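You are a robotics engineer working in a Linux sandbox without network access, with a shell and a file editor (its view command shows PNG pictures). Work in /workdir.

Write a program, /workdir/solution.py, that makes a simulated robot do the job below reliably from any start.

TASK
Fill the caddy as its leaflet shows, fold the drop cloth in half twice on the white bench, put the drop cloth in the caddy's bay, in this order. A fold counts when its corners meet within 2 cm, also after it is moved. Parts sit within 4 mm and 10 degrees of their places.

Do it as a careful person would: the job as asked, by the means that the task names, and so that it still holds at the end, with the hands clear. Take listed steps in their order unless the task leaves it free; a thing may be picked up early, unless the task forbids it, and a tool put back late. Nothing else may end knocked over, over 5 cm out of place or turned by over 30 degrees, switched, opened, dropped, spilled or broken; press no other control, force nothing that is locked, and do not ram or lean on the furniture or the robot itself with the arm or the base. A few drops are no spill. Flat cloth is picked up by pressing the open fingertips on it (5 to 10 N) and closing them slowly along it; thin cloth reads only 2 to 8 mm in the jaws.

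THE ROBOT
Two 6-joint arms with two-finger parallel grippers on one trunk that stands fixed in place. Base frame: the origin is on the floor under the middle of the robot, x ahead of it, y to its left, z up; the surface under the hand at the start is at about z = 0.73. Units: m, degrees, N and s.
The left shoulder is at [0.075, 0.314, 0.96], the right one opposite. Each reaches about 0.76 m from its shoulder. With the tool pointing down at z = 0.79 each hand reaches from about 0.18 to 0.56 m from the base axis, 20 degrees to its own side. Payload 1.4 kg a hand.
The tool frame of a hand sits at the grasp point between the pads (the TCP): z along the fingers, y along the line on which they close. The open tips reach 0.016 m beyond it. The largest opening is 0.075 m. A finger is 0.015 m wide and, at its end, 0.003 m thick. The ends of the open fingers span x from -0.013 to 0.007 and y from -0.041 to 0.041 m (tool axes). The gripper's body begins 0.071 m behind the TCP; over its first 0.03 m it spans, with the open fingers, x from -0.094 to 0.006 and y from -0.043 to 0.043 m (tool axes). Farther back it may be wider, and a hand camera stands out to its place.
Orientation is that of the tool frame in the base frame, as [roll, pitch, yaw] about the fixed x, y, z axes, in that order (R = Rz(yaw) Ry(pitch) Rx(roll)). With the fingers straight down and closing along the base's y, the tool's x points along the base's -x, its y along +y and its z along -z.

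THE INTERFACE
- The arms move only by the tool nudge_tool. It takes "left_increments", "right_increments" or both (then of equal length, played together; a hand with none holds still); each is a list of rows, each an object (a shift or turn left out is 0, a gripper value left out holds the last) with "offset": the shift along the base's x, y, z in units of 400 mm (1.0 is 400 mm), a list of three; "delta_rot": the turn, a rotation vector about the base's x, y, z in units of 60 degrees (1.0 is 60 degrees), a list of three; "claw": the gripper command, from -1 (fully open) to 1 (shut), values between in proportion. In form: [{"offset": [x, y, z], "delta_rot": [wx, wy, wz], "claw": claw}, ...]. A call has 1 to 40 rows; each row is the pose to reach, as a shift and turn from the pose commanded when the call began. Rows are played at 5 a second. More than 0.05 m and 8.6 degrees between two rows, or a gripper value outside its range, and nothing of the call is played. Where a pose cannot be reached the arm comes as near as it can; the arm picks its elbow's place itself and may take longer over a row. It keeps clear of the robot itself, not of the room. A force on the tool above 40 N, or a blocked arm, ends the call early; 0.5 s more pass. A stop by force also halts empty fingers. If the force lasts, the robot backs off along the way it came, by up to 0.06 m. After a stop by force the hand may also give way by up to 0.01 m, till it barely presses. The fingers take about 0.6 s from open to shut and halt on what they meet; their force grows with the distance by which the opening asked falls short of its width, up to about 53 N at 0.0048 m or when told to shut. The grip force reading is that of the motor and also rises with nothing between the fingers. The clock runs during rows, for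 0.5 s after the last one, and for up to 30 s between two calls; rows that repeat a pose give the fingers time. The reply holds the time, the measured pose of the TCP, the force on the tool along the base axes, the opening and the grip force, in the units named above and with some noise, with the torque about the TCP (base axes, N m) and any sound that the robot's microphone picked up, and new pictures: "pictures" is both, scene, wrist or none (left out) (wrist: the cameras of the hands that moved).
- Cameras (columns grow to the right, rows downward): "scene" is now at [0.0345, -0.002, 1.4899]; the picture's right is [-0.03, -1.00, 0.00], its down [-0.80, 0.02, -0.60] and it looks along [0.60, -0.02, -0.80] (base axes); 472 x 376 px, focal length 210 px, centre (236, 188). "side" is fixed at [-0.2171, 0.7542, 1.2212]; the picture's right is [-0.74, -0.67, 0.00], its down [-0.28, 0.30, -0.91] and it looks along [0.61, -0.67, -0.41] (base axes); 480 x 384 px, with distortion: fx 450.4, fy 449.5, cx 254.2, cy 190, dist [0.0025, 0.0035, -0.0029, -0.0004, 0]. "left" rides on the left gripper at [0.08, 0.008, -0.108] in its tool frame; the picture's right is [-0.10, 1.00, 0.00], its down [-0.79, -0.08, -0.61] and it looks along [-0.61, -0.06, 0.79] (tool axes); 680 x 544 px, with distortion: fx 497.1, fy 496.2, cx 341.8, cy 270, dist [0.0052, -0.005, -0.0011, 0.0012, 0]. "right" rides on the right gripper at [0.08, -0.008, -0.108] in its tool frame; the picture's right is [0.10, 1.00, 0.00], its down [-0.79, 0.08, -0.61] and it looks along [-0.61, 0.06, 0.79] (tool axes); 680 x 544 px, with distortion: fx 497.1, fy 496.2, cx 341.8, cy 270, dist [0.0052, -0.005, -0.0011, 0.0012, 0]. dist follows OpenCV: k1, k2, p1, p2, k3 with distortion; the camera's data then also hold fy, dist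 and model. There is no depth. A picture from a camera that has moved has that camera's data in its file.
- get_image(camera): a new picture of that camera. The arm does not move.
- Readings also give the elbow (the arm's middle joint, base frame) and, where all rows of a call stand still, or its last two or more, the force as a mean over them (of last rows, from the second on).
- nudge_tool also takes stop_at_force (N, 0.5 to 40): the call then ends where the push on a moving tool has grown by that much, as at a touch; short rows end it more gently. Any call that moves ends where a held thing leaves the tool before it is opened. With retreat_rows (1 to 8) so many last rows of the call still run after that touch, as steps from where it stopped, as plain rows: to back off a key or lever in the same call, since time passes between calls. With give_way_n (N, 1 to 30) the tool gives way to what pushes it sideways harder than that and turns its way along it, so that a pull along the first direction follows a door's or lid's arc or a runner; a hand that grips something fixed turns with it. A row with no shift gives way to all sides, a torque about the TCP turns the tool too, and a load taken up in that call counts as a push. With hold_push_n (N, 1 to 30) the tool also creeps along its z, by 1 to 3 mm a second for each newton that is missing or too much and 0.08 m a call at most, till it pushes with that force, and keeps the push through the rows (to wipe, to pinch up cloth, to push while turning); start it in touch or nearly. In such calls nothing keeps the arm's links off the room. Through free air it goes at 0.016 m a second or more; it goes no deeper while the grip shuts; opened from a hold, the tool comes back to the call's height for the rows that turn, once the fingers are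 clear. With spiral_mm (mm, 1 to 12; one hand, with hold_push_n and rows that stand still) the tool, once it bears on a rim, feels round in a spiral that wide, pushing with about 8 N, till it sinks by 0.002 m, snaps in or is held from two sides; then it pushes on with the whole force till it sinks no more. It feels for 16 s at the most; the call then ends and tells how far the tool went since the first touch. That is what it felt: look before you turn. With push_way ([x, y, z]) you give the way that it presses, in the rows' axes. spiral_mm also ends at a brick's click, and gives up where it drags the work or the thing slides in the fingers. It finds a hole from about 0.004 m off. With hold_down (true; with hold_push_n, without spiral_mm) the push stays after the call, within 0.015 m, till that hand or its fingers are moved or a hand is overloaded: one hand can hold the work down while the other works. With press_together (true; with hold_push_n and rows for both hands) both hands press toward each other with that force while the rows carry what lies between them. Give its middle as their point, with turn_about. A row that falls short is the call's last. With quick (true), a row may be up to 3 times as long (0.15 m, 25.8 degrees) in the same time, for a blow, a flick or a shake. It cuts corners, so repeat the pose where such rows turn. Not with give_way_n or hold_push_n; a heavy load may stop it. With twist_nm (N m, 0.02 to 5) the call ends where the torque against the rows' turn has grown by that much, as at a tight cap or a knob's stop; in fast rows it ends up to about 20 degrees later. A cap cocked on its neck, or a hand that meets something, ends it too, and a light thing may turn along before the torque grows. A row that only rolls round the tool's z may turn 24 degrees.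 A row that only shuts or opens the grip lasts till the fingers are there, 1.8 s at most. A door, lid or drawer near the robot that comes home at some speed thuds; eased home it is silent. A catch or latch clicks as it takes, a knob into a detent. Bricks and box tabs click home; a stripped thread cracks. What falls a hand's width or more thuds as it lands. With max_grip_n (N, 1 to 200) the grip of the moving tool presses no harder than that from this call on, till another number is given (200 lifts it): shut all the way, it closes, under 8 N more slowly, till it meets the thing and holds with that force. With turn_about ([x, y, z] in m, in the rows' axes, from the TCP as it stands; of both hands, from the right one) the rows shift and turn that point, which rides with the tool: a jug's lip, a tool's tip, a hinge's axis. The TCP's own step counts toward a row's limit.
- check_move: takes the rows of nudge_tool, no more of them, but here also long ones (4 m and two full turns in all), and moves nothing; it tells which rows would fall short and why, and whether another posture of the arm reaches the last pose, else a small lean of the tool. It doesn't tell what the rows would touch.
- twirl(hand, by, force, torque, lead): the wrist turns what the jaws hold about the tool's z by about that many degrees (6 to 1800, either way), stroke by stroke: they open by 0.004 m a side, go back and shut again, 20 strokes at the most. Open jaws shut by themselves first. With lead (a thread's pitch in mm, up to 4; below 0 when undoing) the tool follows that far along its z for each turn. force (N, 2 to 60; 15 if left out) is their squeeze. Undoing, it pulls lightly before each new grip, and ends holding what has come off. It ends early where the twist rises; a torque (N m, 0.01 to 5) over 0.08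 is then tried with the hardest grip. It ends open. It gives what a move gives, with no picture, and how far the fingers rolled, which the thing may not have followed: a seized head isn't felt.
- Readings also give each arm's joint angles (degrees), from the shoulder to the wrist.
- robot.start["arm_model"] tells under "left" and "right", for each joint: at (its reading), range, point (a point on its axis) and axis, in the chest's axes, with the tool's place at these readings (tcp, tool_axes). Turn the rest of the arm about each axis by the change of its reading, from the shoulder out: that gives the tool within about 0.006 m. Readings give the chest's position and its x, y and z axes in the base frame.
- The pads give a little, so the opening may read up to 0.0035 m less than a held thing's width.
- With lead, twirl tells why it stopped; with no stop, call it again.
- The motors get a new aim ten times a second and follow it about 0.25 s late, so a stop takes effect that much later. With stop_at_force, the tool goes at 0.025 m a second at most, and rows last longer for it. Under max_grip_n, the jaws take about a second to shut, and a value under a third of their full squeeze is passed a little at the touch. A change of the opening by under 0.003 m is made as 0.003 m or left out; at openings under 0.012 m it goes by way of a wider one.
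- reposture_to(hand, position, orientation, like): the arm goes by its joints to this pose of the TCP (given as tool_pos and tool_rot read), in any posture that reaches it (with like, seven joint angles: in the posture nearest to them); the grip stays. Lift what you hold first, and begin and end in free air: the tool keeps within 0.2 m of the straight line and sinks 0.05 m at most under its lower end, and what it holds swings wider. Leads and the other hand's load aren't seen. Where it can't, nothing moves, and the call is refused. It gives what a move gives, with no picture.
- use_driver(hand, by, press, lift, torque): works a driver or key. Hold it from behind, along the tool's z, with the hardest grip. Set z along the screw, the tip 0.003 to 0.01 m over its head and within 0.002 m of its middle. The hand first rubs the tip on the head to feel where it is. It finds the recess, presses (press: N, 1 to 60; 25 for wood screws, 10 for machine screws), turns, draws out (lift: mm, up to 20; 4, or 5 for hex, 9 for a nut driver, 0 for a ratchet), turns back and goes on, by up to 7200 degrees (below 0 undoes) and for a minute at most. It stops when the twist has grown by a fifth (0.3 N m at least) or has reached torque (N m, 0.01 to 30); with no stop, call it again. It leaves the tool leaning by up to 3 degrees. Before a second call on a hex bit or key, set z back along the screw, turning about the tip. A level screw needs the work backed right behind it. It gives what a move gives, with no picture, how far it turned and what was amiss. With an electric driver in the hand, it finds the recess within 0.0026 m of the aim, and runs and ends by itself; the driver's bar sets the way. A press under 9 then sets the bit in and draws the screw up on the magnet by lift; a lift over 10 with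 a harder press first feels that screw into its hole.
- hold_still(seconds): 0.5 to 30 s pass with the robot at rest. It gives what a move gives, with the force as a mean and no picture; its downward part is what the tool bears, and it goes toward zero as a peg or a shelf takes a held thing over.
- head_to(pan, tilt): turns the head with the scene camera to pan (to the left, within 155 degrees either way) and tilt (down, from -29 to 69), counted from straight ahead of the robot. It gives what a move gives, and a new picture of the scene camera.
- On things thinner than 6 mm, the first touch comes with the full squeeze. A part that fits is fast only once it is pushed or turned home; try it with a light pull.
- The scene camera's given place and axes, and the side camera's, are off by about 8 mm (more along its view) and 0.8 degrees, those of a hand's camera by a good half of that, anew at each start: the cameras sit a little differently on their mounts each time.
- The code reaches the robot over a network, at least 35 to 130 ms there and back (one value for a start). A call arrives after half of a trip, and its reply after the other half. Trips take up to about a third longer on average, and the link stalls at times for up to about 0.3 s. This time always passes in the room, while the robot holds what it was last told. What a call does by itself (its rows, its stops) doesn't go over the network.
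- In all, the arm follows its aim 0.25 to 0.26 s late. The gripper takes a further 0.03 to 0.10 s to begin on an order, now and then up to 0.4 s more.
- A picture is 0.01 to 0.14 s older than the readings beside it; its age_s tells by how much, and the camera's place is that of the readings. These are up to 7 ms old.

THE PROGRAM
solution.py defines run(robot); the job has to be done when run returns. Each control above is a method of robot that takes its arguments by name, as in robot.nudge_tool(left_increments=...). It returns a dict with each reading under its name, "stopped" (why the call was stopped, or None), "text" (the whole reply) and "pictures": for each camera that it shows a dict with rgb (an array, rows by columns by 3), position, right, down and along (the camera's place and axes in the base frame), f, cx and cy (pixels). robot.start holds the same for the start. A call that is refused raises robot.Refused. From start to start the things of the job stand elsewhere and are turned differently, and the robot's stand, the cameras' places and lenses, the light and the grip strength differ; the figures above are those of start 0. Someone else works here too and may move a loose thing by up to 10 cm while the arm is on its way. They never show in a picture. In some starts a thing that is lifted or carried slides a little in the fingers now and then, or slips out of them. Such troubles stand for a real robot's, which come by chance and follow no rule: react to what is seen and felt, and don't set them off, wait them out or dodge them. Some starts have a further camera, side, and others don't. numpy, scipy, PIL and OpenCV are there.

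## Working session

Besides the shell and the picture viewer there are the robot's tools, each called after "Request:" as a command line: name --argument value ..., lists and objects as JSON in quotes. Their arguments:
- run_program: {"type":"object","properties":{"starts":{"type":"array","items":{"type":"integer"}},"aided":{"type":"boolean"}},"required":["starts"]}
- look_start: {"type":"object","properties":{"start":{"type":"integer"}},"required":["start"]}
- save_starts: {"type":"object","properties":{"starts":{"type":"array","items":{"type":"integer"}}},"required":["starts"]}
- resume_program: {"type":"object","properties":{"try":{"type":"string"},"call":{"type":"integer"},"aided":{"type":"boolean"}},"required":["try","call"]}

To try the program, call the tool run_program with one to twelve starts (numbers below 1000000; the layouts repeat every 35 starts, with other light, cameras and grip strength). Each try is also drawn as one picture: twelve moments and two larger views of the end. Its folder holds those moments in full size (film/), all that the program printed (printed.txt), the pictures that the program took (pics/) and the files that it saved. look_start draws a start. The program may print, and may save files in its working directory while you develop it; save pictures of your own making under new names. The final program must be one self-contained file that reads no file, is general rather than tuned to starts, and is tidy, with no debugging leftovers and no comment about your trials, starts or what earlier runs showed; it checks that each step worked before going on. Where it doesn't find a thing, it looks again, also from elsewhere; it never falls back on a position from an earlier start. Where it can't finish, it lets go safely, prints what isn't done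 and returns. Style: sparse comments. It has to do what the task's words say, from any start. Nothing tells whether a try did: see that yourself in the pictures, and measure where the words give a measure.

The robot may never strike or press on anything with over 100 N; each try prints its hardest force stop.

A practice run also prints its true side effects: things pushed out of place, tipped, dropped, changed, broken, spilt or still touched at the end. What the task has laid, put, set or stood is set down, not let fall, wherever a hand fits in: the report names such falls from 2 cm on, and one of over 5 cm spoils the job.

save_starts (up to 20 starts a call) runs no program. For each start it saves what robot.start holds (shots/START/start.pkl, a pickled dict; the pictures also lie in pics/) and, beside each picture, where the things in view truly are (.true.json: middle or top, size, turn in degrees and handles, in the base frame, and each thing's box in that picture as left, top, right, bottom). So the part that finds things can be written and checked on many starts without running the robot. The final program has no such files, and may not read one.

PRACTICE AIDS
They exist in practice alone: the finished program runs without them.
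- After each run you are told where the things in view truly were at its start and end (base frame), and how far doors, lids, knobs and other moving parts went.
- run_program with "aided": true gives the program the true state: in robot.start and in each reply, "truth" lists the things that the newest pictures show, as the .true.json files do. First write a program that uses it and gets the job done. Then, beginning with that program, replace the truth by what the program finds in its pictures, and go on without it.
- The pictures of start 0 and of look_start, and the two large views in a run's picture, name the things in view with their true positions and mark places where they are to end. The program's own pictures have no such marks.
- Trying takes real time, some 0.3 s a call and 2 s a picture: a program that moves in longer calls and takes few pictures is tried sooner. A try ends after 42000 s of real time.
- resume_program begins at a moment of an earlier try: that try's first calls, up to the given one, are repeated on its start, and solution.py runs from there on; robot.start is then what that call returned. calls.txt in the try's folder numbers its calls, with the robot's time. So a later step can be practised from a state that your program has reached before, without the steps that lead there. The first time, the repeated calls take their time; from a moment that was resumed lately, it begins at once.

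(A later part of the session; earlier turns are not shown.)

```bash
cd /workdir; cat src/q_fold.py
```

```text
# -------------------------------------------------------- folding the cloth

EMPTY, TWO_LAYERS, FOUR_LAYERS = 0.0008, 0.00305, 0.0038


class Folder(Filler):
    """Folds the cloth by lifting its middle and draping it, and carries it by its corners."""

    def plan(self, *wanted, **options):
        poses, lack = fit_attitudes(self.world, *wanted, **options)
        if lack > 0.016:
            raise Trouble('the hands have no room at the cloth')
        return poses

    def stance(self, wishes, firmness, width, pressing=False):
        """A pose for each hand's wish of fingertips and attitude."""
        tips = {arm: [tip + 0.03 * UP * pressing, tip] for arm, (tip, _) in wishes.items()}
        poses = self.plan(tips, {arm: [wish] * 2 for arm, (_, wish) in wishes.items()}, np.array(firmness), width, pressing)
        return {arm: (p[1], R[1]) for arm, (p, R) in poses.items()}

    def locate(self, guess, reach, spots, height):
        """The cloth near where it is expected. Each hand looks from over its spot along its heading, if need be from elsewhere."""
        for higher, swing in ((0, 0), (0.05, 0.4), (0.05, -0.4)):
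            wishes = {arm: (spot + (height + higher) * UP, attitude(heading + swing, 0)) for arm, (spot, heading) in spots.items()}
            with suppress(Trouble):
                goals = self.stance(wishes, 1, OPEN)
                self.travel(goals, openings=dict.fromkeys(goals, OPEN), rest=2, pictures='wrist')
                found, share = fit_landmark(guess, [self.picture(arm) for arm in goals], reach)
                report(self, 'located', found, share)  #D
                if share > 0.4:
                    return found
        raise Trouble('the cloth does not lie as it should')

    def bear_down(self, arms, force, **options):
        return self.send({arm: list(np.linspace(arm.aim, arm.pushing(-force * UP), 4)[1:]) for arm in arms}, max_grip_n=200, **options)

    def lift_fingers(self, poses):
        self.send({arm: list(np.linspace(arm.aim, arm.q + arm.lag[:, 0], 3)) for arm in poses})
        self.move({arm: arm.line([arm.raised(p, R, p[2] + 0.008)]) for arm, (p, R) in poses.items()}, 0.25, rest=1)

    def press_on(self, arm, pose, cloth, spot, force):
        """Press the open fingertips on the cloth, again and again till the picture shows them on the spot."""
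        p, R = pose
        for attempt in range(7):
            self.reach({arm: arm.raised(p, R, p[2] + 0.007)}, 0.001, speed=0.25)
            self.move({arm: arm.line([(p - 0.004 * UP, R)])}, 0.15, free=False)
            self.bear_down([arm], force, pictures='wrist')
            seen = fingertips_on(cloth, self.picture(arm), spot[2])
            report(self, 'set', arm, cloth, seen, spot)  #D
            error = at_height(cloth.world(seen) - cloth.world(spot), 0) if seen is not None else 0 * UP
            if attempt == 6 or abs(error @ R[:, 1]) < 0.001 + 0.0002 * attempt and norm(error) < 0.0028 + 0.0003 * attempt:
                return p, R
            self.lift_fingers({arm: (p, R)})
            p = p - (0.8 if attempt < 1 else 0.5) * error

    def set_fingers(self, cloth, pinches, force):
        """Each hand in turn comes to press where its pinch is to be."""
        poses = self.stance({arm: (cloth.world(spot), attitude(cloth.place[2] + heading, radians(lean)))
                             for arm, (spot, heading, lean, _) in pinches.items()}, [3, 1, 1], 0.04, pressing=True)
        for arm, (p, R) in poses.items():
            self.travel({arm: arm.raised(p, R, p[2] + 0.04)}, stay=True, openings={arm: pinches[arm][-1]})
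        self.reach({arm: arm.raised(p, R, p[2] + 0.016) for arm, (p, R) in poses.items()}, tries=1)
        return {arm: self.press_on(arm, pose, cloth, pinches[arm][0], force) for arm, pose in poses.items()}

    def slide_fingers(self, openings, force):
        """Bring the pressing fingertips slowly to these openings."""
        for _ in range(4):
            if self.grip(openings, max(2, round(max(abs(arm.width - width) for arm, width in openings.items()) / 0.004))):
                return
            if max(abs(arm.width - width) for arm, width in openings.items()) > 0.004:
                self.bear_down(openings, force, openings={arm: arm.width for arm in openings})

    def pinch(self, cloth, pinches, force, *turns):
        """Close the fingertips along the cloth. Each turn names hands and the least that they are to hold, or all let go again."""
        poses = self.set_fingers(cloth, pinches, force)
        for arms, least in turns:
            self.slide_fingers(dict.fromkeys(arms, 0), force)
            note(self, 'closed', *arms)  #D
            report(self, 'led')  #D
            if not (held := min(arm.width for arm in arms) > least):
                self.slide_fingers(dict.fromkeys(poses, 0.046), force)
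                break
        self.lift_fingers(poses)
        return held

    def carry(self, poses, stages):
        """Lead the hands through the poses, in stages that each end at a pose and have a speed."""
        first = 1
        for last, speed in stages:
            for _ in range(3):
                arrived = self.move({arm: arm.line(list(zip(p, R))[first:last + 1]) for arm, (p, R) in poses.items()}, speed, rest=2)
                if min(arm.width for arm in poses) < EMPTY:
                    raise Trouble('the cloth has slipped from the fingers')
                if arrived:
                    break
                first += min(last - first, 1 + sum(norm(p[first:last + 1] - arm.pose()[0], axis=1) for arm, (p, _) in poses.items()).argmin())
            report(self, 'carried', last, poses)  #D
            if max(norm(arm.pose()[0] - p[last]) for arm, (p, _) in poses.items()) > 0.03:
                raise Blocked('the hands were stopped with the cloth')
            first = last + 1

    def drape(self, hang, goal, way, spin, drag, twist=0.0):
        """Lift the cloth till it hangs, turn it, and lay it down along way so that the hands end at goal.

        Letting the right hand trail by twist as the cloth touches down shifts its layers sideways.
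        """
        starts = {arm: present(arm) for arm in self.arms}
        middle = np.mean([tip for tip, _ in starts.values()], 0)
        begin, top = goal - (hang + drag + 0.02) * way, BENCH + hang + 0.024
        bent, end = at_height(begin + 0.04 * way, top - 0.042), at_height(goal, BENCH + 0.009)
        centres = [at_height(middle, z) for z in (middle[2], BENCH + 0.25 * hang, BENCH + 0.65 * hang)]
        centres += [*np.linspace(at_height(middle, top), at_height(begin, top), 4), at_height(begin, top - 0.012), *np.linspace(bent, end, 5)]
        turns = spin * np.clip((np.arange(13) - 3) / 3, 0, 1)
        trailing, twists = np.interp(range(13), (8, 12), (0, radians(35))), np.interp(range(13), (2, 6, 8, 12), (0, twist, twist, 0))
        tips, wishes = {}, {}
        for arm, (tip, (heading, *lean)) in starts.items():
            tips[arm] = centres + about(UP, turns) @ at_height(tip - middle, 0) + np.outer(twists, 0.008 * arm.side * UP)
            leans = about(UP, turns) @ [*lean, 0] - np.outer(trailing + twists * (arm is self.right), way)
            wishes[arm] = np.c_[heading + turns, leans[:, :2]]
        weights = np.array([(10, 10, 10)] + [(0.8, 0.4, 0.4)] * 5 + [(1.2, 2.5, 0.6)] * 3 + [(0.8, 0.4, 0.4)] * 4)
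        self.carry(self.plan(tips, wishes, weights, 0, yaw=bearing(way)), ((3, 0.5), (6, 0.5), (8, 0.25), (12, 0.4)))

    def release(self, arms, aside, opening=0.024):
        """Open the fingers and draw them out of the cloth."""
        self.grip(dict.fromkeys(arms, opening), 2)
        paths = {}
        for arm in arms:
            p, R = arm.pose()
            out = p - 0.025 * R[:, 2] + 0.012 * aside
            paths[arm] = arm.line([arm.raised(out, R, out[2] + height) for height in (0.001, 0.05)])
        self.move(paths, 0.4)

    def find_sheet(self):
        self.park(*self.arms)
        sheet = follow_landmark(self.world.sheet, self.look_round(0, 56), radians(np.arange(-24, 25, 4)))
        spots = {arm: (sheet.world([0, 0.135 * arm.side, 0]), sheet.place[2] - arm.side * pi / 2) for arm in self.arms}
        return self.locate(sheet, 0.05, spots, 0.2)

    def find_half(self, guess):
        self.park(self.right)
        return self.locate(guess, 0.06, {self.left: (guess.world([-0.02, 0, 0]), guess.place[2])}, 0.17)

    def fold_once(self):
        """Gives the folded cloth as it lies."""
        pinches = {arm: ((0, (Sheet.HALF[1] - 0.018) * arm.side, 0.001), -arm.side * pi / 2, 15, 0.042) for arm in self.arms}
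        for force in (6, 9, 12):
            sheet = self.find_sheet()
            if self.pinch(sheet, pinches, force, (self.arms, EMPTY)):
                break
        else:
            raise Trouble('the fingers get no hold of the cloth')
        site = first_site(self.world, *self.arms)
        yaw, way = site.place[2], level(site.place[2])
        self.drape(0.1855, site.world([0.185, 0, 0]), way, yaw - sheet.place[2], 0.03, radians(26))
        self.release(self.arms, way)
        return self.find_half(site)

    def fold_again(self, half):
        """The left hand keeps hold of the new crease. Gives the folded cloth as it lies."""
        left, right = self.arms
        for aside in (0, 0, -0.0015, 0.0015, 0):
            pinches = {right: ((0.178, -0.0005, 0.003), pi, 26, 0.043), left: ((0.019, aside - 0.0003, 0.002), 0, 27, 0.042)}
            if self.pinch(half, pinches, 9, ([left], TWO_LAYERS), ([right], EMPTY)):
                break
            half = self.find_half(half)
        else:
            raise Trouble('the fingers get no hold of both layers of the cloth')
        report(self, 'pinched')  #D
        site = second_site(self.world, right)
        yaw, way = site.place[2], level(site.place[2] + pi / 2)
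        self.drape(0.128, site.world([0.0915, 0.135, 0]), way, yaw - half.place[2], 0.025)
        self.release([right], way)
        self.park(right)
        self.refind_caddy()
        self.rest_crease(way)
        return self.locate(site, 0.03, {right: (site.world([0.005, -0.005, 0]), yaw + 0.7)}, 0.09)

    def rest_crease(self, way):
        """Let the folded cloth lie by itself for a moment, and take the loop of its crease again."""
        left, (p, R) = self.left, self.left.pose()
        astride = p + 0.003 * way + (0.018 * abs(R[2, 1]) - 0.004) * UP, R
        self.grip({left: 0.014}, 2)
        self.move({left: left.line([astride])}, 0.15, {left: 0.036}, free=False)
        self.move({left: left.line([(astride[0] - 0.02 * R[:, 2], R)])}, 0.25, rest=6)
        report(self, 'bench')  #D
        self.reach({left: astride}, tries=1, speed=0.2, rest=1)
        self.grip({left: 0.018}, 3)
        self.reach({left: (p, R)}, tries=1, speed=0.15)
        self.grip({left: 0}, 4)
        report(self, 'again')  #D

    def take_corners(self, quarter):
        """The left hand raises the crease till the corners stand up as a flap, and the right takes them by their faces."""
        left, right = self.arms
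        corner, (crease, held) = quarter.world([0.004, 0.008, 0]), present(left)
        edge = unit(at_height(crease - 0.012 * level(quarter.place[2]) - corner, 0))
        slant = radians(50)
        heading = bearing(edge) - slant
        base = level(heading)
        length, inset = (crease - corner) @ edge + 0.003, (crease - corner) @ np.cross(edge, UP)
        top = corner + (length * cos(slant) + inset * sin(slant)) * base + (length * sin(slant) - inset * cos(slant) + 0.008) * UP
        spot = corner + 0.031 * base + 0.017 * UP
        poses = self.stance({right: (spot, attitude(heading, radians(45))), left: (top, attitude(heading - 0.3, radians(25), heading + pi))},
                            [[[2]], [[0.6]]], 0.07)
        p, R = poses[right]
        self.travel({right: tip_pose(spot - 0.05 * base + 0.06 * UP, attitude_of(R) - np.r_[0, 0.25 * base[:2]])})
        rising = [tip_pose(crease + t * (top - crease), held + t * wrap(attitude_of(poses[left][1]) - held)) for t in (0.25, 0.5, 0.75, 1)]
        self.move({left: left.line(rising)}, 0.4)
        self.reach({left: rising[-1]}, tries=1)
        self.reach({right: (p - 0.032 * base + 0.02 * UP, R)}, tries=1)
        for deeper in (0, 0.008, 0.016):
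            self.reach({right: (p + deeper * base, R)}, tries=2, speed=0.3, openings={right: OPEN})
            self.grip({right: 0}, 6)
            self.send({right: [right.aim] * 2}, {right: 0})
            report(self, 'corners', deeper)  #D
            if right.width > FOUR_LAYERS:
                break
            self.grip({right: OPEN}, 4)
        else:
            raise Trouble('the fingers do not get all corners of the cloth')
        self.move({left: left.line(rising[-2::-1])}, 0.5)
        self.release([left], edge)
        self.park(left)

    def laying(self, goal):
        """The way on which the right hand hangs the cloth and lays it down at goal, and how awkward that is."""
        tip, (heading, *lean) = present(self.right)
        inward = level(goal.place[2] + radians(16))
        end = goal.world([0.02, 0.033, goal.floor + 0.011])
        begin, hanging = end + 0.182 * inward, BENCH + goal.floor + 0.207
        top = hanging + (0.09 if goal.floor else 0.035)
        over = at_height(tip + 0.07 * unit(np.r_[lean, 0]), top)
        tips = [*np.linspace(tip, over, 4), *np.linspace(over, at_height(begin, top), 4)[1:]]
        tips += [at_height(begin + t * (end - begin), hanging + drop * (end[2] - hanging))
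                 for t, drop in ((0, 0), (0.2, 0.15), (0.5, 0.45), (0.8, 0.78), (1, 1))]
        last = unwound(self.right, end, bearing(inward) + pi / 2)
        keys = [np.r_[heading, lean], np.r_[heading, np.multiply(lean, 0.3)], attitude(last, 0.4, bearing(inward)), attitude(last, 0.8, bearing(inward))]
        wishes = np.stack([np.interp(range(12), (0, 3, 6, 8, 11), np.repeat(column, (1, 1, 2, 1))) for column in np.transpose(keys)], 1)
        weights = np.array([(10, 10, 10)] + [(1, 0.4, 0.4)] * 10 + [(1.5, 1, 1)])
        poses, lack = fit_attitudes(self.world, {self.right: tips}, {self.right: wishes}, weights, 0.01)
        change = wrap(attitude_of(poses[self.right][1][-1]) - wishes[-1])
        return 100 * lack + abs(change[0]) + norm(change[1:]), poses, goal

    def lay(self, *goals):
        """Lay the cloth down at the handiest of the goals, and give that."""
        cost, poses, goal = min((self.laying(goal) for goal in goals), key=lambda option: option[0])
        log('   GAPS cost %.2f' % cost)  #D
        if cost > 3.5:
            raise Trouble('the hand has no room to lay the cloth down')
        self.carry(poses, ((3, 0.5), (7, 0.5), (11, 0.35)))
        return goal

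    def stow(self):
        caddy = self.world.caddy
        goal = self.lay(*(Quarter([*caddy.world([0.065 * side, 0.055 - 0.09 * side, 0])[:2], caddy.place[2] + side * pi / 2], Caddy.FLOOR)
                          for side in (1, -1)))
        self.release([self.right], 0 * UP, 0.016)
        report(self, 'bay')  #D
        middle = goal.world([0.09, 0.065, 0])
        heading = bearing(middle - self.right.base)
        return self.locate(goal, 0.04, {self.right: (middle - 0.08 * level(heading), heading)}, 0.2)
```

```bash
cd /workdir; cp -r src src_ctx30; for s in 1 16 18; do echo "=== $s"; grep -E "FORCED|located Half| led |pinched| bench |located Quarter|corners|BAY|Trouble|again" runs/041_start$s/log.txt | cut -c1-260; done
```

```text
=== 1
   >> 32 t55 led w [2.2,2.2] moved [[24,3],[22,-1],[-16,-4],[-16,3]]
   >> 46 t89 located Half [ 0.3164  0.0006 -0.9392] share 0.88 [[2.8,2.0],[3.3,-1.4],[6.5,-3.8],[10.2,0.4]] xo,e [5.3,-2.0]
   FORCED
   >> 87 t146 led w [2.2,43.2] moved [[-10,-20],[-9,19],[-9,16],[-7,-12]]
   >> 94 t162 located Half [ 0.3149  0.0004 -0.9303] share 0.90 [[1.8,-4.3],[1.9,5.5],[6.5,-1.7],[9.0,-4.6]] xo,e [5.9,-3.8]
   FORCED
   >> 115 t195 led w [3.8,42.9] moved [[-8,-14],[-11,33],[-9,19],[-8,-14]]
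   >> 122 t210 located Half [ 0.3161 -0.0006 -0.9237] share 0.79 [[1.7,-3.9],[-3.4,19.7],[5.8,0.3],[8.9,-4.3]] xo,e [8.2,-9.9]
   >> 150 t255 led w [2.6,42.6] moved [[-10,-18],[-4,11],[-8,15],[-9,-15]]
   >> 158 t278 located Half [ 0.3149 -0.0012 -0.9207] share 0.72 [[-0.6,-6.5],[-0.8,16.5],[7.0,1.9],[7.8,-5.3]] xo,e [8.1,-6.7]
   >> 230 t372 led w [5.1,42.6] moved [[-6,-13],[-5,11],[-9,15],[-5,-9]]
   >> 233 t380 led w [5.1,2.2] moved [[8,2],[11,-2],[11,-1],[6,1]]
   >> 237 t384 pinched w [4.8,2.2] moved [[1,2],[-1,-2],[-1,-1],[1,2]]
   >> 252 t418 bench  w [36.2,24.3] 49 [[-4,27,0],[-2,-17,0],[3,-21,0],[4,11,0]] z 1
   >> 258 t425 again  w [2.9,24.3] 49 [[-4,27,0],[-2,-16,0],[3,-22,0],[4,10,0]] z 1
   >> 261 t430 located Quarter [ 0.3589 -0.049  -0.1168] share 0.83 [[-2.9,43.0],[4.3,0.6],[10.0,-4.8],[7.1,27.1]] 49
   >> 269 t447 corners 0 w [2.9,3.8] 28 [[18,17,-12],[31,-7,-21],[39,-1,-15],[22,14,-11]]
   >> 276 t455 corners 0.008 w [2.9,3.8] 32 [[18,20,-23],[32,-6,-33],[41,-3,-28],[26,18,-19]]
   >> 282 t462 corners 0.016 w [2.9,3.5] 45 [[18,27,-30],[43,-2,-41],[51,-2,-37],[34,22,-26]]
    w.take_corners(quarter); w.stow(); w.park(*w.arms)
  File "solution.py", line 2358, in take_corners
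    raise Trouble('the fingers do not get all corners of the cloth')
<run_path>.Trouble: the fingers do not get all corners of the cloth
=== 16
   >> 36 t61 led w [2.4,2.5] moved [[21,1],[21,-1],[-22,-5],[-18,2]]
   >> 50 t95 located Half [ 0.344   0.0233 -0.9305] share 0.90 [[1.0,3.9],[1.8,-0.1],[6.8,-0.0],[13.2,3.7]] xo,e [8.6,-0.1]
   FORCED
   >> 89 t150 led w [3.9,43.3] moved [[-7,-17],[-8,19],[-9,19],[-7,-15]]
   >> 96 t166 located Half [ 0.3487  0.0262 -0.9521] share 0.87 [[0.9,-1.7],[1.2,5.3],[5.6,4.7],[12.3,-1.1]] xo,e [7.9,-0.0]
   >> 126 t213 led w [3.8,43.0] moved [[-7,-12],[-10,19],[-10,18],[-7,-12]]
   >> 129 t217 led w [3.6,2.1] moved [[7,1],[12,-2],[10,-2],[5,0]]
   >> 133 t220 pinched w [3.6,2.0] moved [[1,-1],[0,1],[1,1],[0,0]]
   >> 148 t256 bench  w [36.1,23.9] 22 [[-7,10,-3],[-2,0,3],[6,-7,1],[3,-2,-2]] z 1
   >> 154 t268 again  w [2.9,23.9] 21 [[-7,9,-3],[-2,-1,3],[6,-6,1],[3,-2,-2]] z 1
   >> 157 t273 located Quarter [ 0.3511 -0.0534 -0.0324] share 0.75 [[-2.8,11.7],[2.6,1.9],[10.9,-3.7],[7.7,0.1]] 21
   >> 164 t294 corners 0 w [2.8,4.6] 22 [[34,12,-23],[38,-5,-25],[43,-8,-18],[40,0,-14]]
   >> 177 t326 BAY 34 [[-67,98,7],[-81,76,14],[-84,69,11],[-82,73,7]]
   >> 179 t331 located Quarter [ 0.3539 -0.4404  0.0895] share 0.87 [[-15.3,15.0],[2.3,-4.4],[8.9,-9.0],[5.2,-5.7]] 34
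=== 18
   >> 21 t49 led w [2.1,2.4] moved [[19,1],[18,-3],[-20,-4],[-20,3]]
   >> 35 t83 located Half [ 0.3882  0.0334 -0.9989] share 0.87 [[5.2,2.6],[7.2,-1.2],[14.9,-0.2],[13.8,3.0]] xo,e [8.2,0.7]
   FORCED
   >> 67 t133 led w [4.2,43.2] moved [[-10,-19],[-7,18],[-10,17],[-10,-16]]
   >> 75 t166 located Half [ 0.3898  0.029  -1.0054] share 0.93 [[3.9,0.9],[6.3,0.5],[12.7,1.2],[10.2,1.6]] xo,e [6.4,0.7]
   >> 94 t201 led w [4.5,42.3] moved [[-13,-25],[-13,32],[-11,18],[-10,-27]]
   >> 97 t209 led w [4.5,3.6] moved [[12,3],[10,-4],[10,-3],[11,2]]
   >> 101 t212 pinched w [4.2,3.6] moved [[1,1],[-1,1],[0,0],[1,1]]
   >> 116 t252 bench  w [35.7,23.7] 22 [[-2,10,-3],[-7,1,2],[4,-12,1],[6,1,-2]] z 1
   >> 122 t258 again  w [3.6,23.7] 21 [[-2,8,-3],[-8,1,2],[4,-12,1],[5,2,-2]] z 1
   >> 125 t264 located Quarter [ 0.3222  0.0326 -0.287 ] share 0.71 [[9.0,10.1],[5.2,1.7],[20.4,-7.4],[17.4,6.3]] 21
   >> 132 t278 corners 0 w [3.6,0.0] 21 [[20,-15,57],[20,-27,46],[25,-34,62],[17,-21,64]]
   >> 138 t284 corners 0.008 w [3.6,0.0] 21 [[19,-14,56],[19,-26,47],[24,-34,62],[17,-21,64]]
   >> 144 t291 corners 0.016 w [3.6,0.0] 21 [[19,-15,57],[19,-27,46],[24,-35,61],[17,-22,63]]
    w.take_corners(quarter); w.stow(); w.park(*w.arms)
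  File "solution.py", line 2358, in take_corners
    raise Trouble('the fingers do not get all corners of the cloth')
<run_path>.Trouble: the fingers do not get all corners of the cloth
```

```bash
cd /workdir; cat dev/x27.py; cat /tmp/c1.py; cat mk.sh
```

```text
exec(open('/workdir/dev/report.py').read())
FORCED = {1: 2, 2: 2, 12: 1, 18: 1, 16: 1, 10: 1, 7: 2, 13: 2, 3: 1, 9: 0, 19: 2, 15: 1}
class Try(Folder):
    tries = 0
    def pinch(s, cloth, pinches, force, *turns):
        if type(cloth) is Half:
            s.tries += 1
            if s.tries <= FORCED[START]: turns = ((turns[0][0], 1),); log('   FORCED')
            p = pinches[s.left]; pinches = {**pinches, s.left: ((p[0][0], -.0003 if s.tries <= FORCED[START] + 1 else p[0][1], p[0][2]), *p[1:])}
        return super().pinch(cloth, pinches, force, *turns)
def run(robot):
    w = fresh_state(Try, Recorder(robot)); w.first_truth = dict(w.robot.truth); gauge_on(w); t0 = time.time()
    w.world.parts = {('seat', name): w.world.seat(name) for name in Caddy.HOLES} | {i: w.world.brush_at_home(i) for i in range(3)}
    for c in PAINTS:
        t = w.robot.truth.get(c + ' paint pot')
        if t and not isinstance(robot, Fake): w.world.parts[c] = Part(c, w.mine(t['centre']) - [0, 0, .022])
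    if isinstance(robot, Fake): w.world.parts = {name: w.world.seat(name) for name in Caddy.HOLES}
    try:
        quarter = w.fold_again(w.fold_once())
        w.take_corners(quarter); w.stow(); w.park(*w.arms)
    except Exception: log(traceback.format_exc()); print('ERR')
    finally: log('real %.0f sim %.0f' % (time.time() - t0, w.reply['time']))
import re,glob,numpy as np
for f in sorted(glob.glob('/workdir/runs/0[34][0-9]_start*/log.txt')):
    L=open(f).read()
    if int(f.split('/')[3][:3])<33: continue
    m=re.findall(r'corners (\S+) w \[(\S+),(\S+)\] (\d+) (\S+)',L); b=re.search(r'BAY (\d+)',L); q=re.search(r'located Quarter \[[^\]]*\] share (\S+) (\S+) (\d+)',L); c=re.search(r'carried 11 w \S+ (\d+)',L)
    if not m or not q or int(q[3])>24: continue
    P=np.array(eval(m[-1][4])); loc=np.array(eval(q[2])).mean(0)
    print(f.split('/')[3][:3],f.split('start')[1].split('/')[0].rjust(2),'bench',q[3],'loc',loc.round(),'tries',[x[2] for x in m],'mean',P.mean(0).round(),'d %.0f'%np.linalg.norm(P.mean(0)),'c11',c and c[1],'BAY',b and b[1])
#!/bin/bash
# mk.sh driver... : src + dev harness + experiment driver(s) -> solution.py ;  mk.sh final : the tidy program
cd /workdir
if [ "$1" = final ]; then cat src/*.py | grep -v '#D$' > solution.py
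else cat src/*.py dev/rec.py $(for d in "$@"; do echo dev/$d.py; done) > solution.py; fi
python -m py_compile solution.py && python dev/names.py
```

```bash
cd /workdir; for s in 2 3 7 9 10 12 13 15 19; do echo "=== $s"; grep -E "FORCED|located Half| led | bench |located Quarter|corners|BAY|Trouble" runs/041_start$s/log.txt | sed -E 's/ moved .*//; s/located Half \[[^]]*\] share (\S+) \S+/Half \1/; s/located Quarter \[[^]]*\]/Q/; s/^ +>> //' | cut -c1-130 | awk '{printf "%s | ", $0} /bench|corners|BAY/ {print ""}'; echo; done; python /tmp/c1.py | tail -32
```

```text
=== 2
57 t76 led w [2.2,2.2] | 71 t111 Half 0.92 xo,e [3.7,1.1] |    FORCED | 140 t199 led w [3.9,43.1] | 147 t214 Half 0.87 xo,e [3.2,0.3] |    FORCED | 175 t255 led w [3.6,42.8] | 182 t270 Half 0.76 xo,e [8.8,9.9] | 202 t302 led w [3.6,42.6] | 205 t311 led w [3.4,2.0] | 224 t349 bench  w [35.8,23.8] 14 [[1,9,-3],[-2,-1,3],[-1,-4,2],[1,-4,-2]] z 1 | 
233 t362 Q share 0.92 [[2.4,12.7],[2.3,2.3],[4.1,-0.3],[6.0,0.2]] 14 | 241 t378 corners 0 w [2.8,3.9] 16 [[34,5,-9],[30,-8,-16],[38,-9,-12],[37,-5,-8]] | 
254 t412 BAY 12 [[76,-66,7],[71,-71,13],[79,-68,11],[80,-64,8]] | 
256 t416 Q share 0.70 [[6.2,4.3],[2.0,9.5],[3.6,1.1],[7.7,0.3]] 12 | 
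=== 3
69 t99 led w [2.3,2.1] | 84 t144 Half 0.98 xo,e [4.6,-0.2] |    FORCED | 137 t213 led w [3.9,43.2] | 144 t228 Half 1.00 xo,e [5.0,-0.8] | 170 t271 led w [7.3,42.1] | 175 t279 led w [3.9,2.1] | 194 t319 bench  w [35.9,23.9] 20 [[4,3,-3],[-5,11,2],[-2,-9,3],[4,-6,-2]] z 1 | 
203 t332 Q share 0.81 [[14.3,-2.1],[2.2,2.2],[10.9,-13.9],[17.2,-10.7]] 20 | 211 t352 corners 0 w [3.6,4.4] 13 [[36,-13,-9],[29,-16,-19],[42,-20,-17],[37,-21,-11]] | 
224 t392 BAY 18 [[-79,72,7],[-73,79,14],[-84,72,15],[-85,67,8]] | 
226 t397 Q share 0.73 [[8.3,7.4],[2.9,14.8],[7.0,2.4],[11.8,0.1]] 18 | 
=== 7
44 t65 led w [2.6,2.9] | 58 t98 Half 0.92 xo,e [2.4,0.5] |    FORCED | 112 t168 led w [2.2,42.6] | 119 t183 Half 0.85 xo,e [2.8,0.3] |    FORCED | 146 t222 led w [2.9,42.6] | 153 t241 Half 0.82 xo,e [4.2,-7.4] | 210 t310 led w [3.8,42.6] | 213 t314 led w [3.8,1.9] | 232 t348 bench  w [35.8,24.0] 27 [[-3,17,-2],[2,-5,3],[4,-9,1],[-2,-2,-2]] z 1 | 
241 t360 Q share 0.74 [[-8.7,20.7],[0.0,1.2],[3.7,-1.0],[-3.6,3.4]] 25 | 249 t386 corners 0 w [2.6,4.8] 30 [[15,17,-12],[22,-9,-16],[28,-11,-14],[31,-4,-14]] | 
262 t418 BAY 9 [[54,-92,7],[53,-89,12],[60,-86,12],[60,-91,8]] | 
264 t422 Q share 0.94 [[1.7,-7.6],[4.7,-6.6],[6.7,-13.6],[1.7,-13.6]] 9 | 
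=== 9
31 t51 led w [2.6,2.9] | 45 t84 Half 0.52 xo,e [2.8,0.5] | 57 t110 led w [3.8,42.6] | 60 t114 led w [3.8,0.0] | 67 t134 Half 0.76 xo,e [3.2,0.2] | 92 t176 led w [2.9,42.6] | 100 t198 Half 0.74 xo,e [3.6,1.7] | 137 t248 led w [3.2,42.2] | 140 t252 led w [3.2,2.9] | 159 t290 bench  w [35.8,24.0] 13 [[4,6,-3],[-6,1,2],[-3,-3,1],[4,-4,-2]] z 1 | 
168 t306 Q share 0.96 [[9.6,7.7],[1.3,-0.5],[5.2,-3.7],[12.0,-2.0]] 13 | 175 t325 corners 0 w [3.8,4.5] 23 [[33,10,-7],[31,-8,-21],[38,-6,-17],[37,-7,-7]] | 
188 t363 BAY 12 [[66,-79,7],[66,-82,12],[74,-78,11],[72,-72,8]] | 
190 t367 Q share 0.63 [[3.7,3.8],[0.5,3.6],[2.4,-4.2],[8.7,-4.0]] 12 | 
=== 10
29 t52 led w [2.7,2.3] | 44 t102 Half 0.92 xo,e [2.5,-0.4] |    FORCED | 94 t166 led w [4.6,43.3] | 101 t185 Half 0.99 xo,e [3.0,-0.6] | 132 t228 led w [4.2,42.9] | 135 t232 led w [4.2,2.7] | 154 t274 bench  w [36.5,24.3] 25 [[-2,17,-2],[-2,-4,3],[2,-7,1],[1,-5,-2]] z 1 | 
163 t290 Q share 0.82 [[-3.6,18.8],[2.4,-0.3],[8.0,-1.9],[6.6,-0.2]] 24 | 171 t311 corners 0 w [2.7,4.6] 23 [[29,16,-17],[31,-4,-26],[39,-4,-19],[39,-3,-16]] | 
184 t348 BAY 12 [[68,-81,7],[66,-80,13],[74,-74,11],[76,-74,8]] | 
186 t352 Q share 0.92 [[5.1,-7.9],[6.3,-6.0],[11.2,-13.9],[10.9,-15.8]] 12 | 
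=== 12
56 t78 led w [2.2,2.2] | 70 t111 Half 0.87 xo,e [5.0,0.2] |    FORCED | 105 t156 led w [4.2,43.2] | 112 t171 Half 0.98 xo,e [4.7,-0.2] | 135 t205 led w [4.0,43.0] | 138 t211 led w [4.0,3.2] | 157 t249 bench  w [36.4,24.0] 17 [[0,11,-3],[-5,0,2],[1,-5,1],[3,-5,-1]] z 1 | 
166 t266 Q share 0.77 [[5.2,10.2],[2.1,-0.1],[8.5,-5.6],[10.5,-5.4]] 17 | 174 t284 corners 0 w [3.2,4.0] 26 [[14,16,-10],[19,-4,-24],[26,-6,-17],[28,-4,-12]] | 
187 t317 BAY 9 [[55,-86,7],[56,-85,14],[62,-83,12],[63,-81,9]] | 
189 t321 Q share 0.77 [[0.2,1.7],[0.2,0.7],[2.6,-5.2],[4.6,-6.1]] 9 | 
=== 13
29 t50 led w [2.7,2.5] | 44 t90 Half 0.91 xo,e [4.6,-0.1] |    FORCED | 69 t125 led w [4.0,42.5] | 76 t140 Half 0.94 xo,e [4.2,0.2] |    FORCED | 116 t190 led w [4.0,42.5] | 123 t204 Half 0.98 xo,e [4.6,0.6] | 175 t268 led w [4.0,42.3] | 178 t276 led w [4.0,2.7] | 197 t312 bench  w [36.0,24.3] 14 [[1,9,-3],[-5,1,2],[-1,-4,1],[5,-5,-2]] z 1 | 
206 t325 Q share 0.90 [[6.8,14.3],[1.6,5.7],[5.1,1.1],[11.2,0.7]] 14 | 214 t341 corners 0 w [2.2,4.0] 21 [[25,13,-6],[23,-5,-16],[31,-3,-15],[31,-5,-6]] | 
227 t376 BAY 10 [[60,-81,7],[62,-85,14],[68,-83,12],[67,-79,8]] | 
229 t378 Q share 0.96 [[7.8,0.9],[3.4,0.1],[4.7,-6.5],[7.8,-6.4]] 10 | 
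=== 15
30 t51 led w [2.3,2.3] | 44 t87 Half 0.87 xo,e [4.0,1.5] |    FORCED | 76 t136 led w [3.4,43.3] | 83 t151 Half 0.98 xo,e [3.4,1.3] | 111 t193 led w [3.0,43.3] | 118 t207 Half 0.96 xo,e [4.2,0.8] | 152 t255 led w [3.0,43.3] | 159 t271 Half 0.85 xo,e [5.9,-7.2] | 178 t301 led w [4.2,42.9] | 181 t306 led w [4.2,3.0] | 200 t342 bench  w [36.1,23.9] 15 [[-1,8,-3],[-3,-4,3],[0,-6,1],[4,1,-2]] z 1 | 
209 t359 Q share 0.93 [[2.1,15.9],[1.7,2.5],[4.8,2.1],[8.8,8.0]] 15 | 217 t384 corners 0 w [4.2,4.9] 26 [[25,17,-10],[31,-7,-17],[35,-6,-14],[34,-2,-6]] | 
230 t418 BAY 10 [[-60,89,7],[-63,85,13],[-68,84,12],[-66,81,8]] | 
232 t420 Q share 0.98 [[-1.0,11.2],[1.7,7.7],[1.4,2.3],[5.4,3.7]] 10 | 
=== 19
53 t75 led w [2.4,2.4] | 67 t109 Half 0.90 xo,e [4.4,1.6] |    FORCED | 122 t185 led w [3.5,43.2] | 129 t202 Half 0.84 xo,e [4.0,-0.6] |    FORCED | 167 t254 led w [3.8,43.2] | 174 t269 Half 0.79 xo,e [6.1,7.3] | 201 t309 led w [3.5,43.2] | 204 t313 led w [3.5,1.9] | 223 t349 bench  w [35.9,24.0] 14 [[3,8,-3],[-5,1,2],[-1,-5,1],[4,-4,-2]] z 1 | 
232 t361 Q share 0.95 [[7.1,15.2],[2.7,5.5],[8.0,1.9],[12.8,3.3]] 14 | 239 t386 corners 0 w [3.0,4.9] 21 [[31,13,-4],[26,-4,-15],[34,-4,-14],[34,-3,-5]] | 
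252 t423 BAY 10 [[61,-80,7],[59,-85,12],[66,-82,11],[65,-79,8]] | 
254 t426 Q share 0.93 [[5.1,2.9],[0.7,6.5],[2.6,-1.4],[5.5,-1.0]] 10 | 
033  3 bench 23 loc [ 6. -8.] tries ['2.1', '2.1', '3.9'] mean [ 12. -26. -10.] d 30 c11 135 BAY 141
033  5 bench 23 loc [13. -0.] tries ['5.0'] mean [ 32.   2. -18.] d 36 c11 26 BAY 23
033  8 bench 20 loc [8. 5.] tries ['4.6'] mean [ 37.   1. -28.] d 46 c11 19 BAY 16
035  0 bench 15 loc [-2.  8.] tries ['4.6'] mean [ 28.   2. -26.] d 38 c11 26 BAY 13
035 10 bench 15 loc [5. 3.] tries ['4.6'] mean [ 33.   0. -18.] d 38 c11 24 BAY 11
035  4 bench 15 loc [7. 1.] tries ['3.8', '4.8'] mean [ 42.   0. -21.] d 47 c11 36 BAY 13
036  1 bench 12 loc [3. 4.] tries ['4.5'] mean [ 24.  -1. -13.] d 27 c11 23 BAY 13
036 13 bench 15 loc [7. 1.] tries ['4.0'] mean [ 28.  -2. -14.] d 31 c11 20 BAY 21
036 15 bench 15 loc [10.  1.] tries ['4.6'] mean [ 38.  -2. -13.] d 40 c11 25 BAY 11
036 18 bench 22 loc [7. 5.] tries ['4.8'] mean [ 31.   2. -17.] d 35 c11 18 BAY 21
036  3 bench 15 loc [8. 1.] tries ['4.7'] mean [ 35.  -1. -13.] d 37 c11 28 BAY 12
039 13 bench 16 loc [5. 7.] tries ['5.0'] mean [ 31.  -2. -12.] d 33 c11 18 BAY 11
039 15 bench 14 loc [8. 4.] tries ['4.6'] mean [ 33.   1. -14.] d 36 c11 23 BAY 13
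039 19 bench 15 loc [5. 6.] tries ['4.6'] mean [ 31.   0. -20.] d 37 c11 16 BAY 10
039  3 bench 14 loc [6. 4.] tries ['4.7'] mean [ 40.  -6. -15.] d 43 c11 26 BAY 11
039  5 bench 10 loc [6. 4.] tries ['5.0'] mean [ 33.   2. -14.] d 36 c11 29 BAY 12
039  8 bench 14 loc [9. 5.] tries ['4.6'] mean [ 30.   2. -14.] d 33 c11 24 BAY 11
040 12 bench 17 loc [-4. -7.] tries ['4.2'] mean [ 49.   4. -31.] d 58 c11 76 BAY 56
040 14 bench 18 loc [4. 6.] tries ['3.9'] mean [ 29.  -2. -19.] d 35 c11 22 BAY 10
040  6 bench 14 loc [8. 6.] tries ['4.4'] mean [ 28.   0. -10.] d 30 c11 19 BAY 11
040  8 bench 11 loc [6. 2.] tries ['3.9'] mean [ 17.   4. -13.] d 22 c11 22 BAY 9
040  9 bench 19 loc [3. 6.] tries ['4.8'] mean [ 36.   0. -16.] d 39 c11 28 BAY 11
041 10 bench 24 loc [3. 4.] tries ['4.6'] mean [ 34.   1. -20.] d 40 c11 20 BAY 12
041 12 bench 17 loc [ 7. -0.] tries ['4.0'] mean [ 22.   0. -16.] d 27 c11 27 BAY 9
041 13 bench 14 loc [6. 5.] tries ['4.0'] mean [ 28.   0. -11.] d 30 c11 19 BAY 10
041 15 bench 15 loc [4. 7.] tries ['4.9'] mean [ 31.   0. -12.] d 33 c11 21 BAY 10
041 16 bench 21 loc [5. 2.] tries ['4.6'] mean [ 39.  -0. -20.] d 44 c11 44 BAY 34
041 18 bench 21 loc [13.  3.] tries ['0.0', '0.0', '0.0'] mean [ 20. -25.  57.] d 65 c11 None BAY None
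041 19 bench 14 loc [8. 6.] tries ['4.9'] mean [ 31.   0. -10.] d 33 c11 18 BAY 10
041  2 bench 14 loc [4. 4.] tries ['3.9'] mean [ 35.  -4. -11.] d 37 c11 22 BAY 12
041  3 bench 20 loc [11. -6.] tries ['4.4'] mean [ 36. -18. -14.] d 42 c11 41 BAY 18
041  9 bench 13 loc [7. 0.] tries ['4.5'] mean [ 35.  -3. -13.] d 37 c11 20 BAY 12
```

```bash
cd /workdir; grep -nE ">>" runs/041_start18/log.txt | sed -n '/bench/,$p' | cut -c1-250; cat runs/041_start18/calls.txt | sed -n '120,150p' | cut -c1-200; ls runs/041_start18 runs/041_start18/pics | head -60; cat dev/report.py
```

```text
65:   >> 116 t252 bench  w [35.7,23.7] 22 [[-2,10,-3],[-7,1,2],[4,-12,1],[6,1,-2]] z 1
66:   >> 122 t258 again  w [3.6,23.7] 21 [[-2,8,-3],[-8,1,2],[4,-12,1],[5,2,-2]] z 1
69:   >> 125 t264 located Quarter [ 0.3222  0.0326 -0.287 ] share 0.71 [[9.0,10.1],[5.2,1.7],[20.4,-7.4],[17.4,6.3]] 21
72:   >> 132 t278 corners 0 w [3.6,0.0] 21 [[20,-15,57],[20,-27,46],[25,-34,62],[17,-21,64]]
73:   >> 138 t284 corners 0.008 w [3.6,0.0] 21 [[19,-14,56],[19,-26,47],[24,-34,62],[17,-21,64]]
74:   >> 144 t291 corners 0.016 w [3.6,0.0] 21 [[19,-15,57],[19,-27,46],[24,-35,61],[17,-22,63]]
120 255.3 s nudge_tool
121 256.2 s nudge_tool
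122 258.2 s nudge_tool
123 258.3 s get_image
124 258.4 s get_image
125 264.3 s nudge_tool
126 266.8 s nudge_tool
127 272.2 s nudge_tool
128 273.0 s nudge_tool
129 274.0 s nudge_tool
130 274.8 s nudge_tool
131 276.9 s nudge_tool
132 277.9 s nudge_tool
133 278.0 s get_image
134 278.1 s get_image
135 280.4 s nudge_tool
136 281.2 s nudge_tool
137 283.2 s nudge_tool
138 284.2 s nudge_tool
139 284.3 s get_image
140 284.4 s get_image
141 286.7 s nudge_tool
142 287.5 s nudge_tool
143 289.9 s nudge_tool
144 290.9 s nudge_tool
145 291.0 s get_image
146 291.1 s get_image
147 292.8 s nudge_tool
runs/041_start18:
calls.pkl
calls.txt
film
film.png
log.txt
pics
printed.txt
solution.py

runs/041_start18/pics:
000_left.json
000_left.png
000_right.json
000_right.png
000_scene.json
000_scene.png
000_side.json
000_side.png
002_scene.json
002_scene.png
003_left.json
003_left.png
003_right.json
003_right.png
014_left.json
014_left.png
021_left.json
021_left.png
025_right.json
025_right.png
028_left.json
028_left.png
029_side.json
029_side.png
034_side.json
034_side.png
039_side.json
039_side.png
045_left.json
045_left.png
053_right.json
053_right.png
061_right.json
061_right.png
069_right.json
069_right.png
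075_left.json
075_left.png
082_left.json
082_left.png
085_left.json
085_left.png
086_side.json
086_side.png
094_left.json
094_left.png
104_right.json
104_right.png
110_left.json
ints = lambda a: str((1000 * np.asarray(a)).round().astype(int).tolist()).replace(' ', '')
tenths = lambda a: str((1000 * np.asarray(a)).round(1).tolist()).replace(' ', '')
def spread(c): return round(1000 * max(norm(p - q) for p in c for q in c))
def true_corners(w, cams=None):
    "corners in the program's frame, or None without aid"
    if not w.robot.truth or isinstance(w.robot, Fake): return None
    for c in cams or (('side',) if 'side' in w.robot.start['pictures'] else ('scene',)):
        w.robot.get_image(camera=c)
    return w.mine(np.array(w.robot.truth['drop cloth']['own_corners']))
def report(w, tag, *a):
    t = '%d t%.0f' % (w.robot.n, w.reply['time'])
    if tag == 'over':
        log('  ', t, 'over', [tenths((present(h)[0] - s) @ np.c_[level(x[0]), level(x[0] + pi / 2), UP]) for h, (s, x) in a[0].items()])
        if len(a[0]) == 1 and w.robot.truth and not isinstance(w.robot, Fake): w.robot.get_image(camera=next(iter(a[0])).name)
        return
    if tag == 'set':
        h, mark, seen, spot = a
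        return log('   >>', t, 'set', h.name[0], 'seen', None if seen is None else tenths(seen - spot), 'read', tenths(mark.local(present(h)[0]) - spot), 'F %.0f w %.1f' % (h.force[2], 1000 * h.width))
    if tag in ('led', 'bench', 'again', 'pinched') and w.robot.truth and not isinstance(w.robot, Fake): w.robot.get_image(camera='left')
    if tag == 'carried' and a[0] in (8, 12) and len(a[1]) == 2:
        (pl, al), (pr, ar) = present(w.left), present(w.right); u = unit(at_height(pr - pl, 0)); v = np.cross(UP, u); v *= np.sign(v @ (a[1][w.left][0][12] - a[1][w.left][0][8]))
        log('   STATE', a[0], np.r_[1000 * norm(pl - pr), 1000 * (pl - pr)[2], np.degrees([wrap(al[0] - bearing(u)), al[1:] @ u[:2], -al[1:] @ v[:2], wrap(ar[0] - bearing(-u)), -ar[1:] @ u[:2], -ar[1:] @ v[:2]])].round().astype(int).tolist())
    if tag == 'carried' and a[0] not in (3, 11, 12): return
    if tag == 'located' and w.robot.truth and not isinstance(w.robot, Fake): c = w.mine(np.array(w.robot.truth['drop cloth']['own_corners']))
    else: c = true_corners(w)
    widths = 'w ' + tenths([h.width for h in w.arms])
    if tag == 'located': w.mark = a[0]; widths = '%s %s share %.2f' % (type(a[0]).__name__, a[0].place, a[1])
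    if c is None: return log('   >>', t, tag, widths)
    if tag == 'located':
        loc = w.mark.local(c); kind = type(w.mark)
        if kind is Sheet: loc -= np.array([[-1, 1, 0], [-1, -1, 0], [1, -1, 0], [1, 1, 0]]) * [*Sheet.HALF, 0]
        if kind is Half: loc -= np.array([[0, 1, 0], [0, -1, 0], [0, -1, 0], [0, 1, 0]]) * [*Sheet.HALF, 0]
        log('   >>', t, tag, widths, tenths(loc[:, :2]), spread(c) if kind is Quarter else 'xo,e ' + tenths((loc[3] - loc[0] + loc[2] - loc[1])[:2] / 2) if kind is Half else ''); w.before = c
    elif tag in ('pinched', 'led'):
        log('   >>', t, tag, widths, 'moved', ints((c - w.before) @ w.mark.frame[1][:, :2])); w.before = c
    elif tag == 'corners':
        log('   >>', t, tag, a[0], widths, spread(c), ints((c - present(w.right)[0]) @ w.right.pose()[1])); w.robot.get_image(camera='right')
    elif tag == 'bay':
        log('   >>', t, 'BAY', spread(c), ints(w.world.caddy.local(c) - [0, .055, 0]))
    else:
        log('   >>', t, tag, a[0] if a else '', widths, spread(c), ints(c - c.mean(0)), 'z', ints(c[:, 2].min() - BENCH))
def gauge_on(w):
    if not w.robot.truth: return
    oc = np.array(w.first_truth['drop cloth']['own_corners']); true = Sheet([*oc.mean(0)[:2], bearing(oc[3] + oc[2] - oc[0] - oc[1])]); sh = Sheet(w.world.sheet.place)
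    w.mine = lambda p: sh.world(true.local(np.array(p)))
```

```bash
cd /workdir; ls runs/041_start18/pics | grep png | tail -14 | tr '\n' ' '; cat dev/sheet.py; sed -n '60,80p' runs/041_start18/log.txt | cut -c1-200; python - <<'E'
import cv2,numpy as np
P='runs/041_start18/pics/'
import glob
ims=[]
for n in ['124_side','125_right','133_side','134_right','145_side','146_right']:
    im=cv2.imread(P+n+'.png')
    if im is None: print('no',n); continue
    ims.append(cv2.resize(im,(560,448)))
while len(ims)%3: ims.append(np.zeros_like(ims[0]))
cv2.imwrite('/tmp/s.png',np.vstack([np.hstack(ims[i:i+3]) for i in range(0,len(ims),3)]))
E
```

```text
129_side.png 134_side.png 139_scene.png 143_left.png 144_side.png 149_left.png 150_side.png 151_right.png 160_side.png 161_right.png 167_side.png 168_right.png 173_side.png 174_right.png # sheet.py run cam calls... -> /tmp/s.png ; cam may be a list like side,left ; crop via env CROP=x0,y0,x1,y1 (side/scene), K scale
exec(open('/workdir/dev/lib.py').read())
run,cams=sys.argv[1],sys.argv[2].split(',');C=calls(run);want=[int(x) for x in sys.argv[3:]]
crop=[int(x) for x in os.environ['CROP'].split(',')] if 'CROP' in os.environ else None
W=int(os.environ.get('W',400));ims=[]
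for i in want:
    for j in range(i,len(C)):
        p=C[j][2].get('pictures') or {}
        hit=[c for c in cams if c in p]
        if hit:
            for c in hit:
                im=cv2.imdecode(p[c]['rgb'],1)[...,::-1]
                if crop: im=im[crop[1]:crop[3],crop[0]:crop[2]]
                im=cv2.resize(im,(W,int(W*im.shape[0]/im.shape[1])),interpolation=cv2.INTER_CUBIC if W>im.shape[1] else cv2.INTER_AREA).copy()
                cv2.putText(im,f'{j} {c}',(4,16),0,.5,(0,0,255),2);ims.append(im)
            break
n=int(os.environ.get('N',4));h=max(i.shape[0] for i in ims)
out=np.zeros((h*((len(ims)+n-1)//n),W*n,3),np.uint8)
for k,im in enumerate(ims): out[h*(k//n):h*(k//n)+im.shape[0],W*(k%n):W*(k%n+1)]=im
cv2.imwrite(os.environ.get('O','/tmp/s.png'),out)
   STATE 12 [155, 3, 5, 44, 31, -13, -17, -8]
   >> 108 t233 carried 12 w [3.9,3.9] 22 [[-3,8,-3],[-8,4,2],[5,-12,1],[6,1,-2]] z 1
   GAPS sidle 0.027 back 0.00
   follow Caddy [16. 13.  0.] 0.71 0.72
   caddy [0. 0. 0.] 0.00
   >> 116 t252 bench  w [35.7,23.7] 22 [[-2,10,-3],[-7,1,2],[4,-12,1],[6,1,-2]] z 1
   >> 122 t258 again  w [3.6,23.7] 21 [[-2,8,-3],[-8,1,2],[4,-12,1],[5,2,-2]] z 1
   GAPS 0.000  0/0
   GAPS sidle 0.070 back 0.00
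   >> 125 t264 located Quarter [ 0.3222  0.0326 -0.287 ] share 0.71 [[9.0,10.1],[5.2,1.7],[20.4,-7.4],[17.4,6.3]] 21
   GAPS 0.000  0/0 | 1/8
   GAPS sidle 0.067 back 0.00
   >> 132 t278 corners 0 w [3.6,0.0] 21 [[20,-15,57],[20,-27,46],[25,-34,62],[17,-21,64]]
   >> 138 t284 corners 0.008 w [3.6,0.0] 21 [[19,-14,56],[19,-26,47],[24,-34,62],[17,-21,64]]
   >> 144 t291 corners 0.016 w [3.6,0.0] 21 [[19,-15,57],[19,-27,46],[24,-35,61],[17,-22,63]]
Traceback (most recent call last):
  File "solution.py", line 2531, in run
    w.take_corners(quarter); w.stow(); w.park(*w.arms)
    ~~~~~~~~~~~~~~^^^^^^^^^
  File "solution.py", line 2358, in take_corners
    raise Trouble('the fingers do not get all corners of the cloth')
no 124_side
no 125_right
no 133_side
no 134_right
no 145_side
no 146_right[ WARN:0@0.008] global loadsave.cpp:275 findDecoder imread_('runs/041_start18/pics/124_side.png'): can't open/read file: check file path/integrity
[ WARN:0@0.008] global loadsave.cpp:275 findDecoder imread_('runs/041_start18/pics/125_right.png'): can't open/read file: check file path/integrity
[ WARN:0@0.008] global loadsave.cpp:275 findDecoder imread_('runs/041_start18/pics/133_side.png'): can't open/read file: check file path/integrity
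[ WARN:0@0.008] global loadsave.cpp:275 findDecoder imread_('runs/041_start18/pics/134_right.png'): can't open/read file: check file path/integrity
[ WARN:0@0.008] global loadsave.cpp:275 findDecoder imread_('runs/041_start18/pics/145_side.png'): can't open/read file: check file path/integrity
[ WARN:0@0.008] global loadsave.cpp:275 findDecoder imread_('runs/041_start18/pics/146_right.png'): can't open/read file: check file path/integrity
Traceback (most recent call last):
  File "<stdin>", line 10, in <module>
ValueError: need at least one array to concatenate
```

View /tmp/s.png

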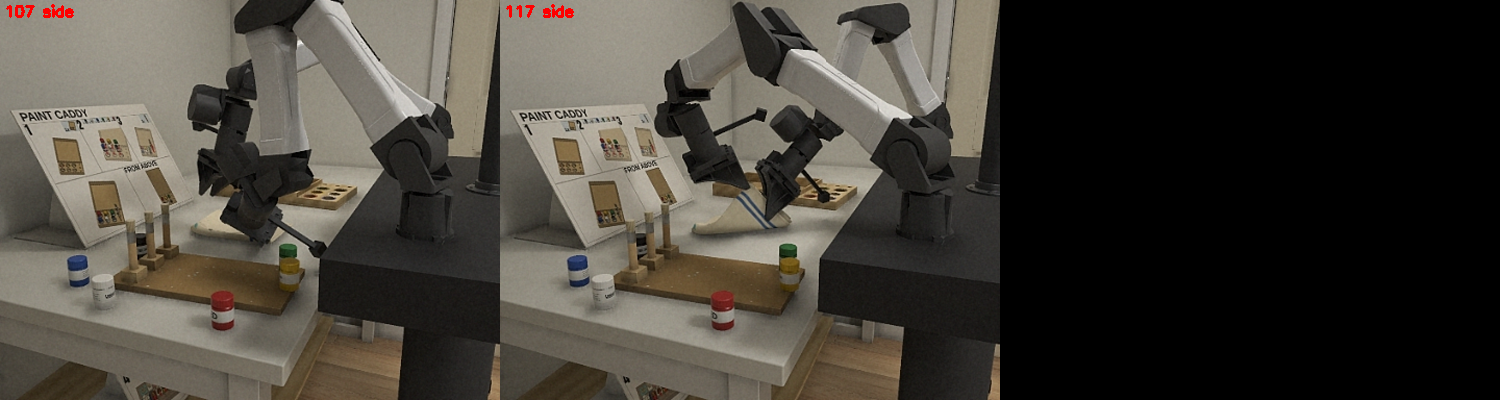

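```bash
cd /workdir; cat > /tmp/pp.py <<'E'
import cv2,numpy as np,sys,os
P='/workdir/runs/%s/pics/'%sys.argv[1]; W=int(os.environ.get('W',520)); N=int(os.environ.get('N',3))
ims=[]
for n in sys.argv[2:]:
    im=cv2.imread(P+n+'.png'); im=cv2.resize(im,(W,int(W*.8)),interpolation=cv2.INTER_AREA); cv2.putText(im,n,(4,16),0,.5,(0,0,255),2); ims.append(im)
while len(ims)%N: ims.append(np.zeros_like(ims[0]))
cv2.imwrite('/tmp/s.png',np.vstack([np.hstack(ims[i:i+N]) for i in range(0,len(ims),N)]))
E
python /tmp/pp.py 041_start18 150_side 151_right 160_side 161_right 173_side 174_right
```

```text
(no output)
```

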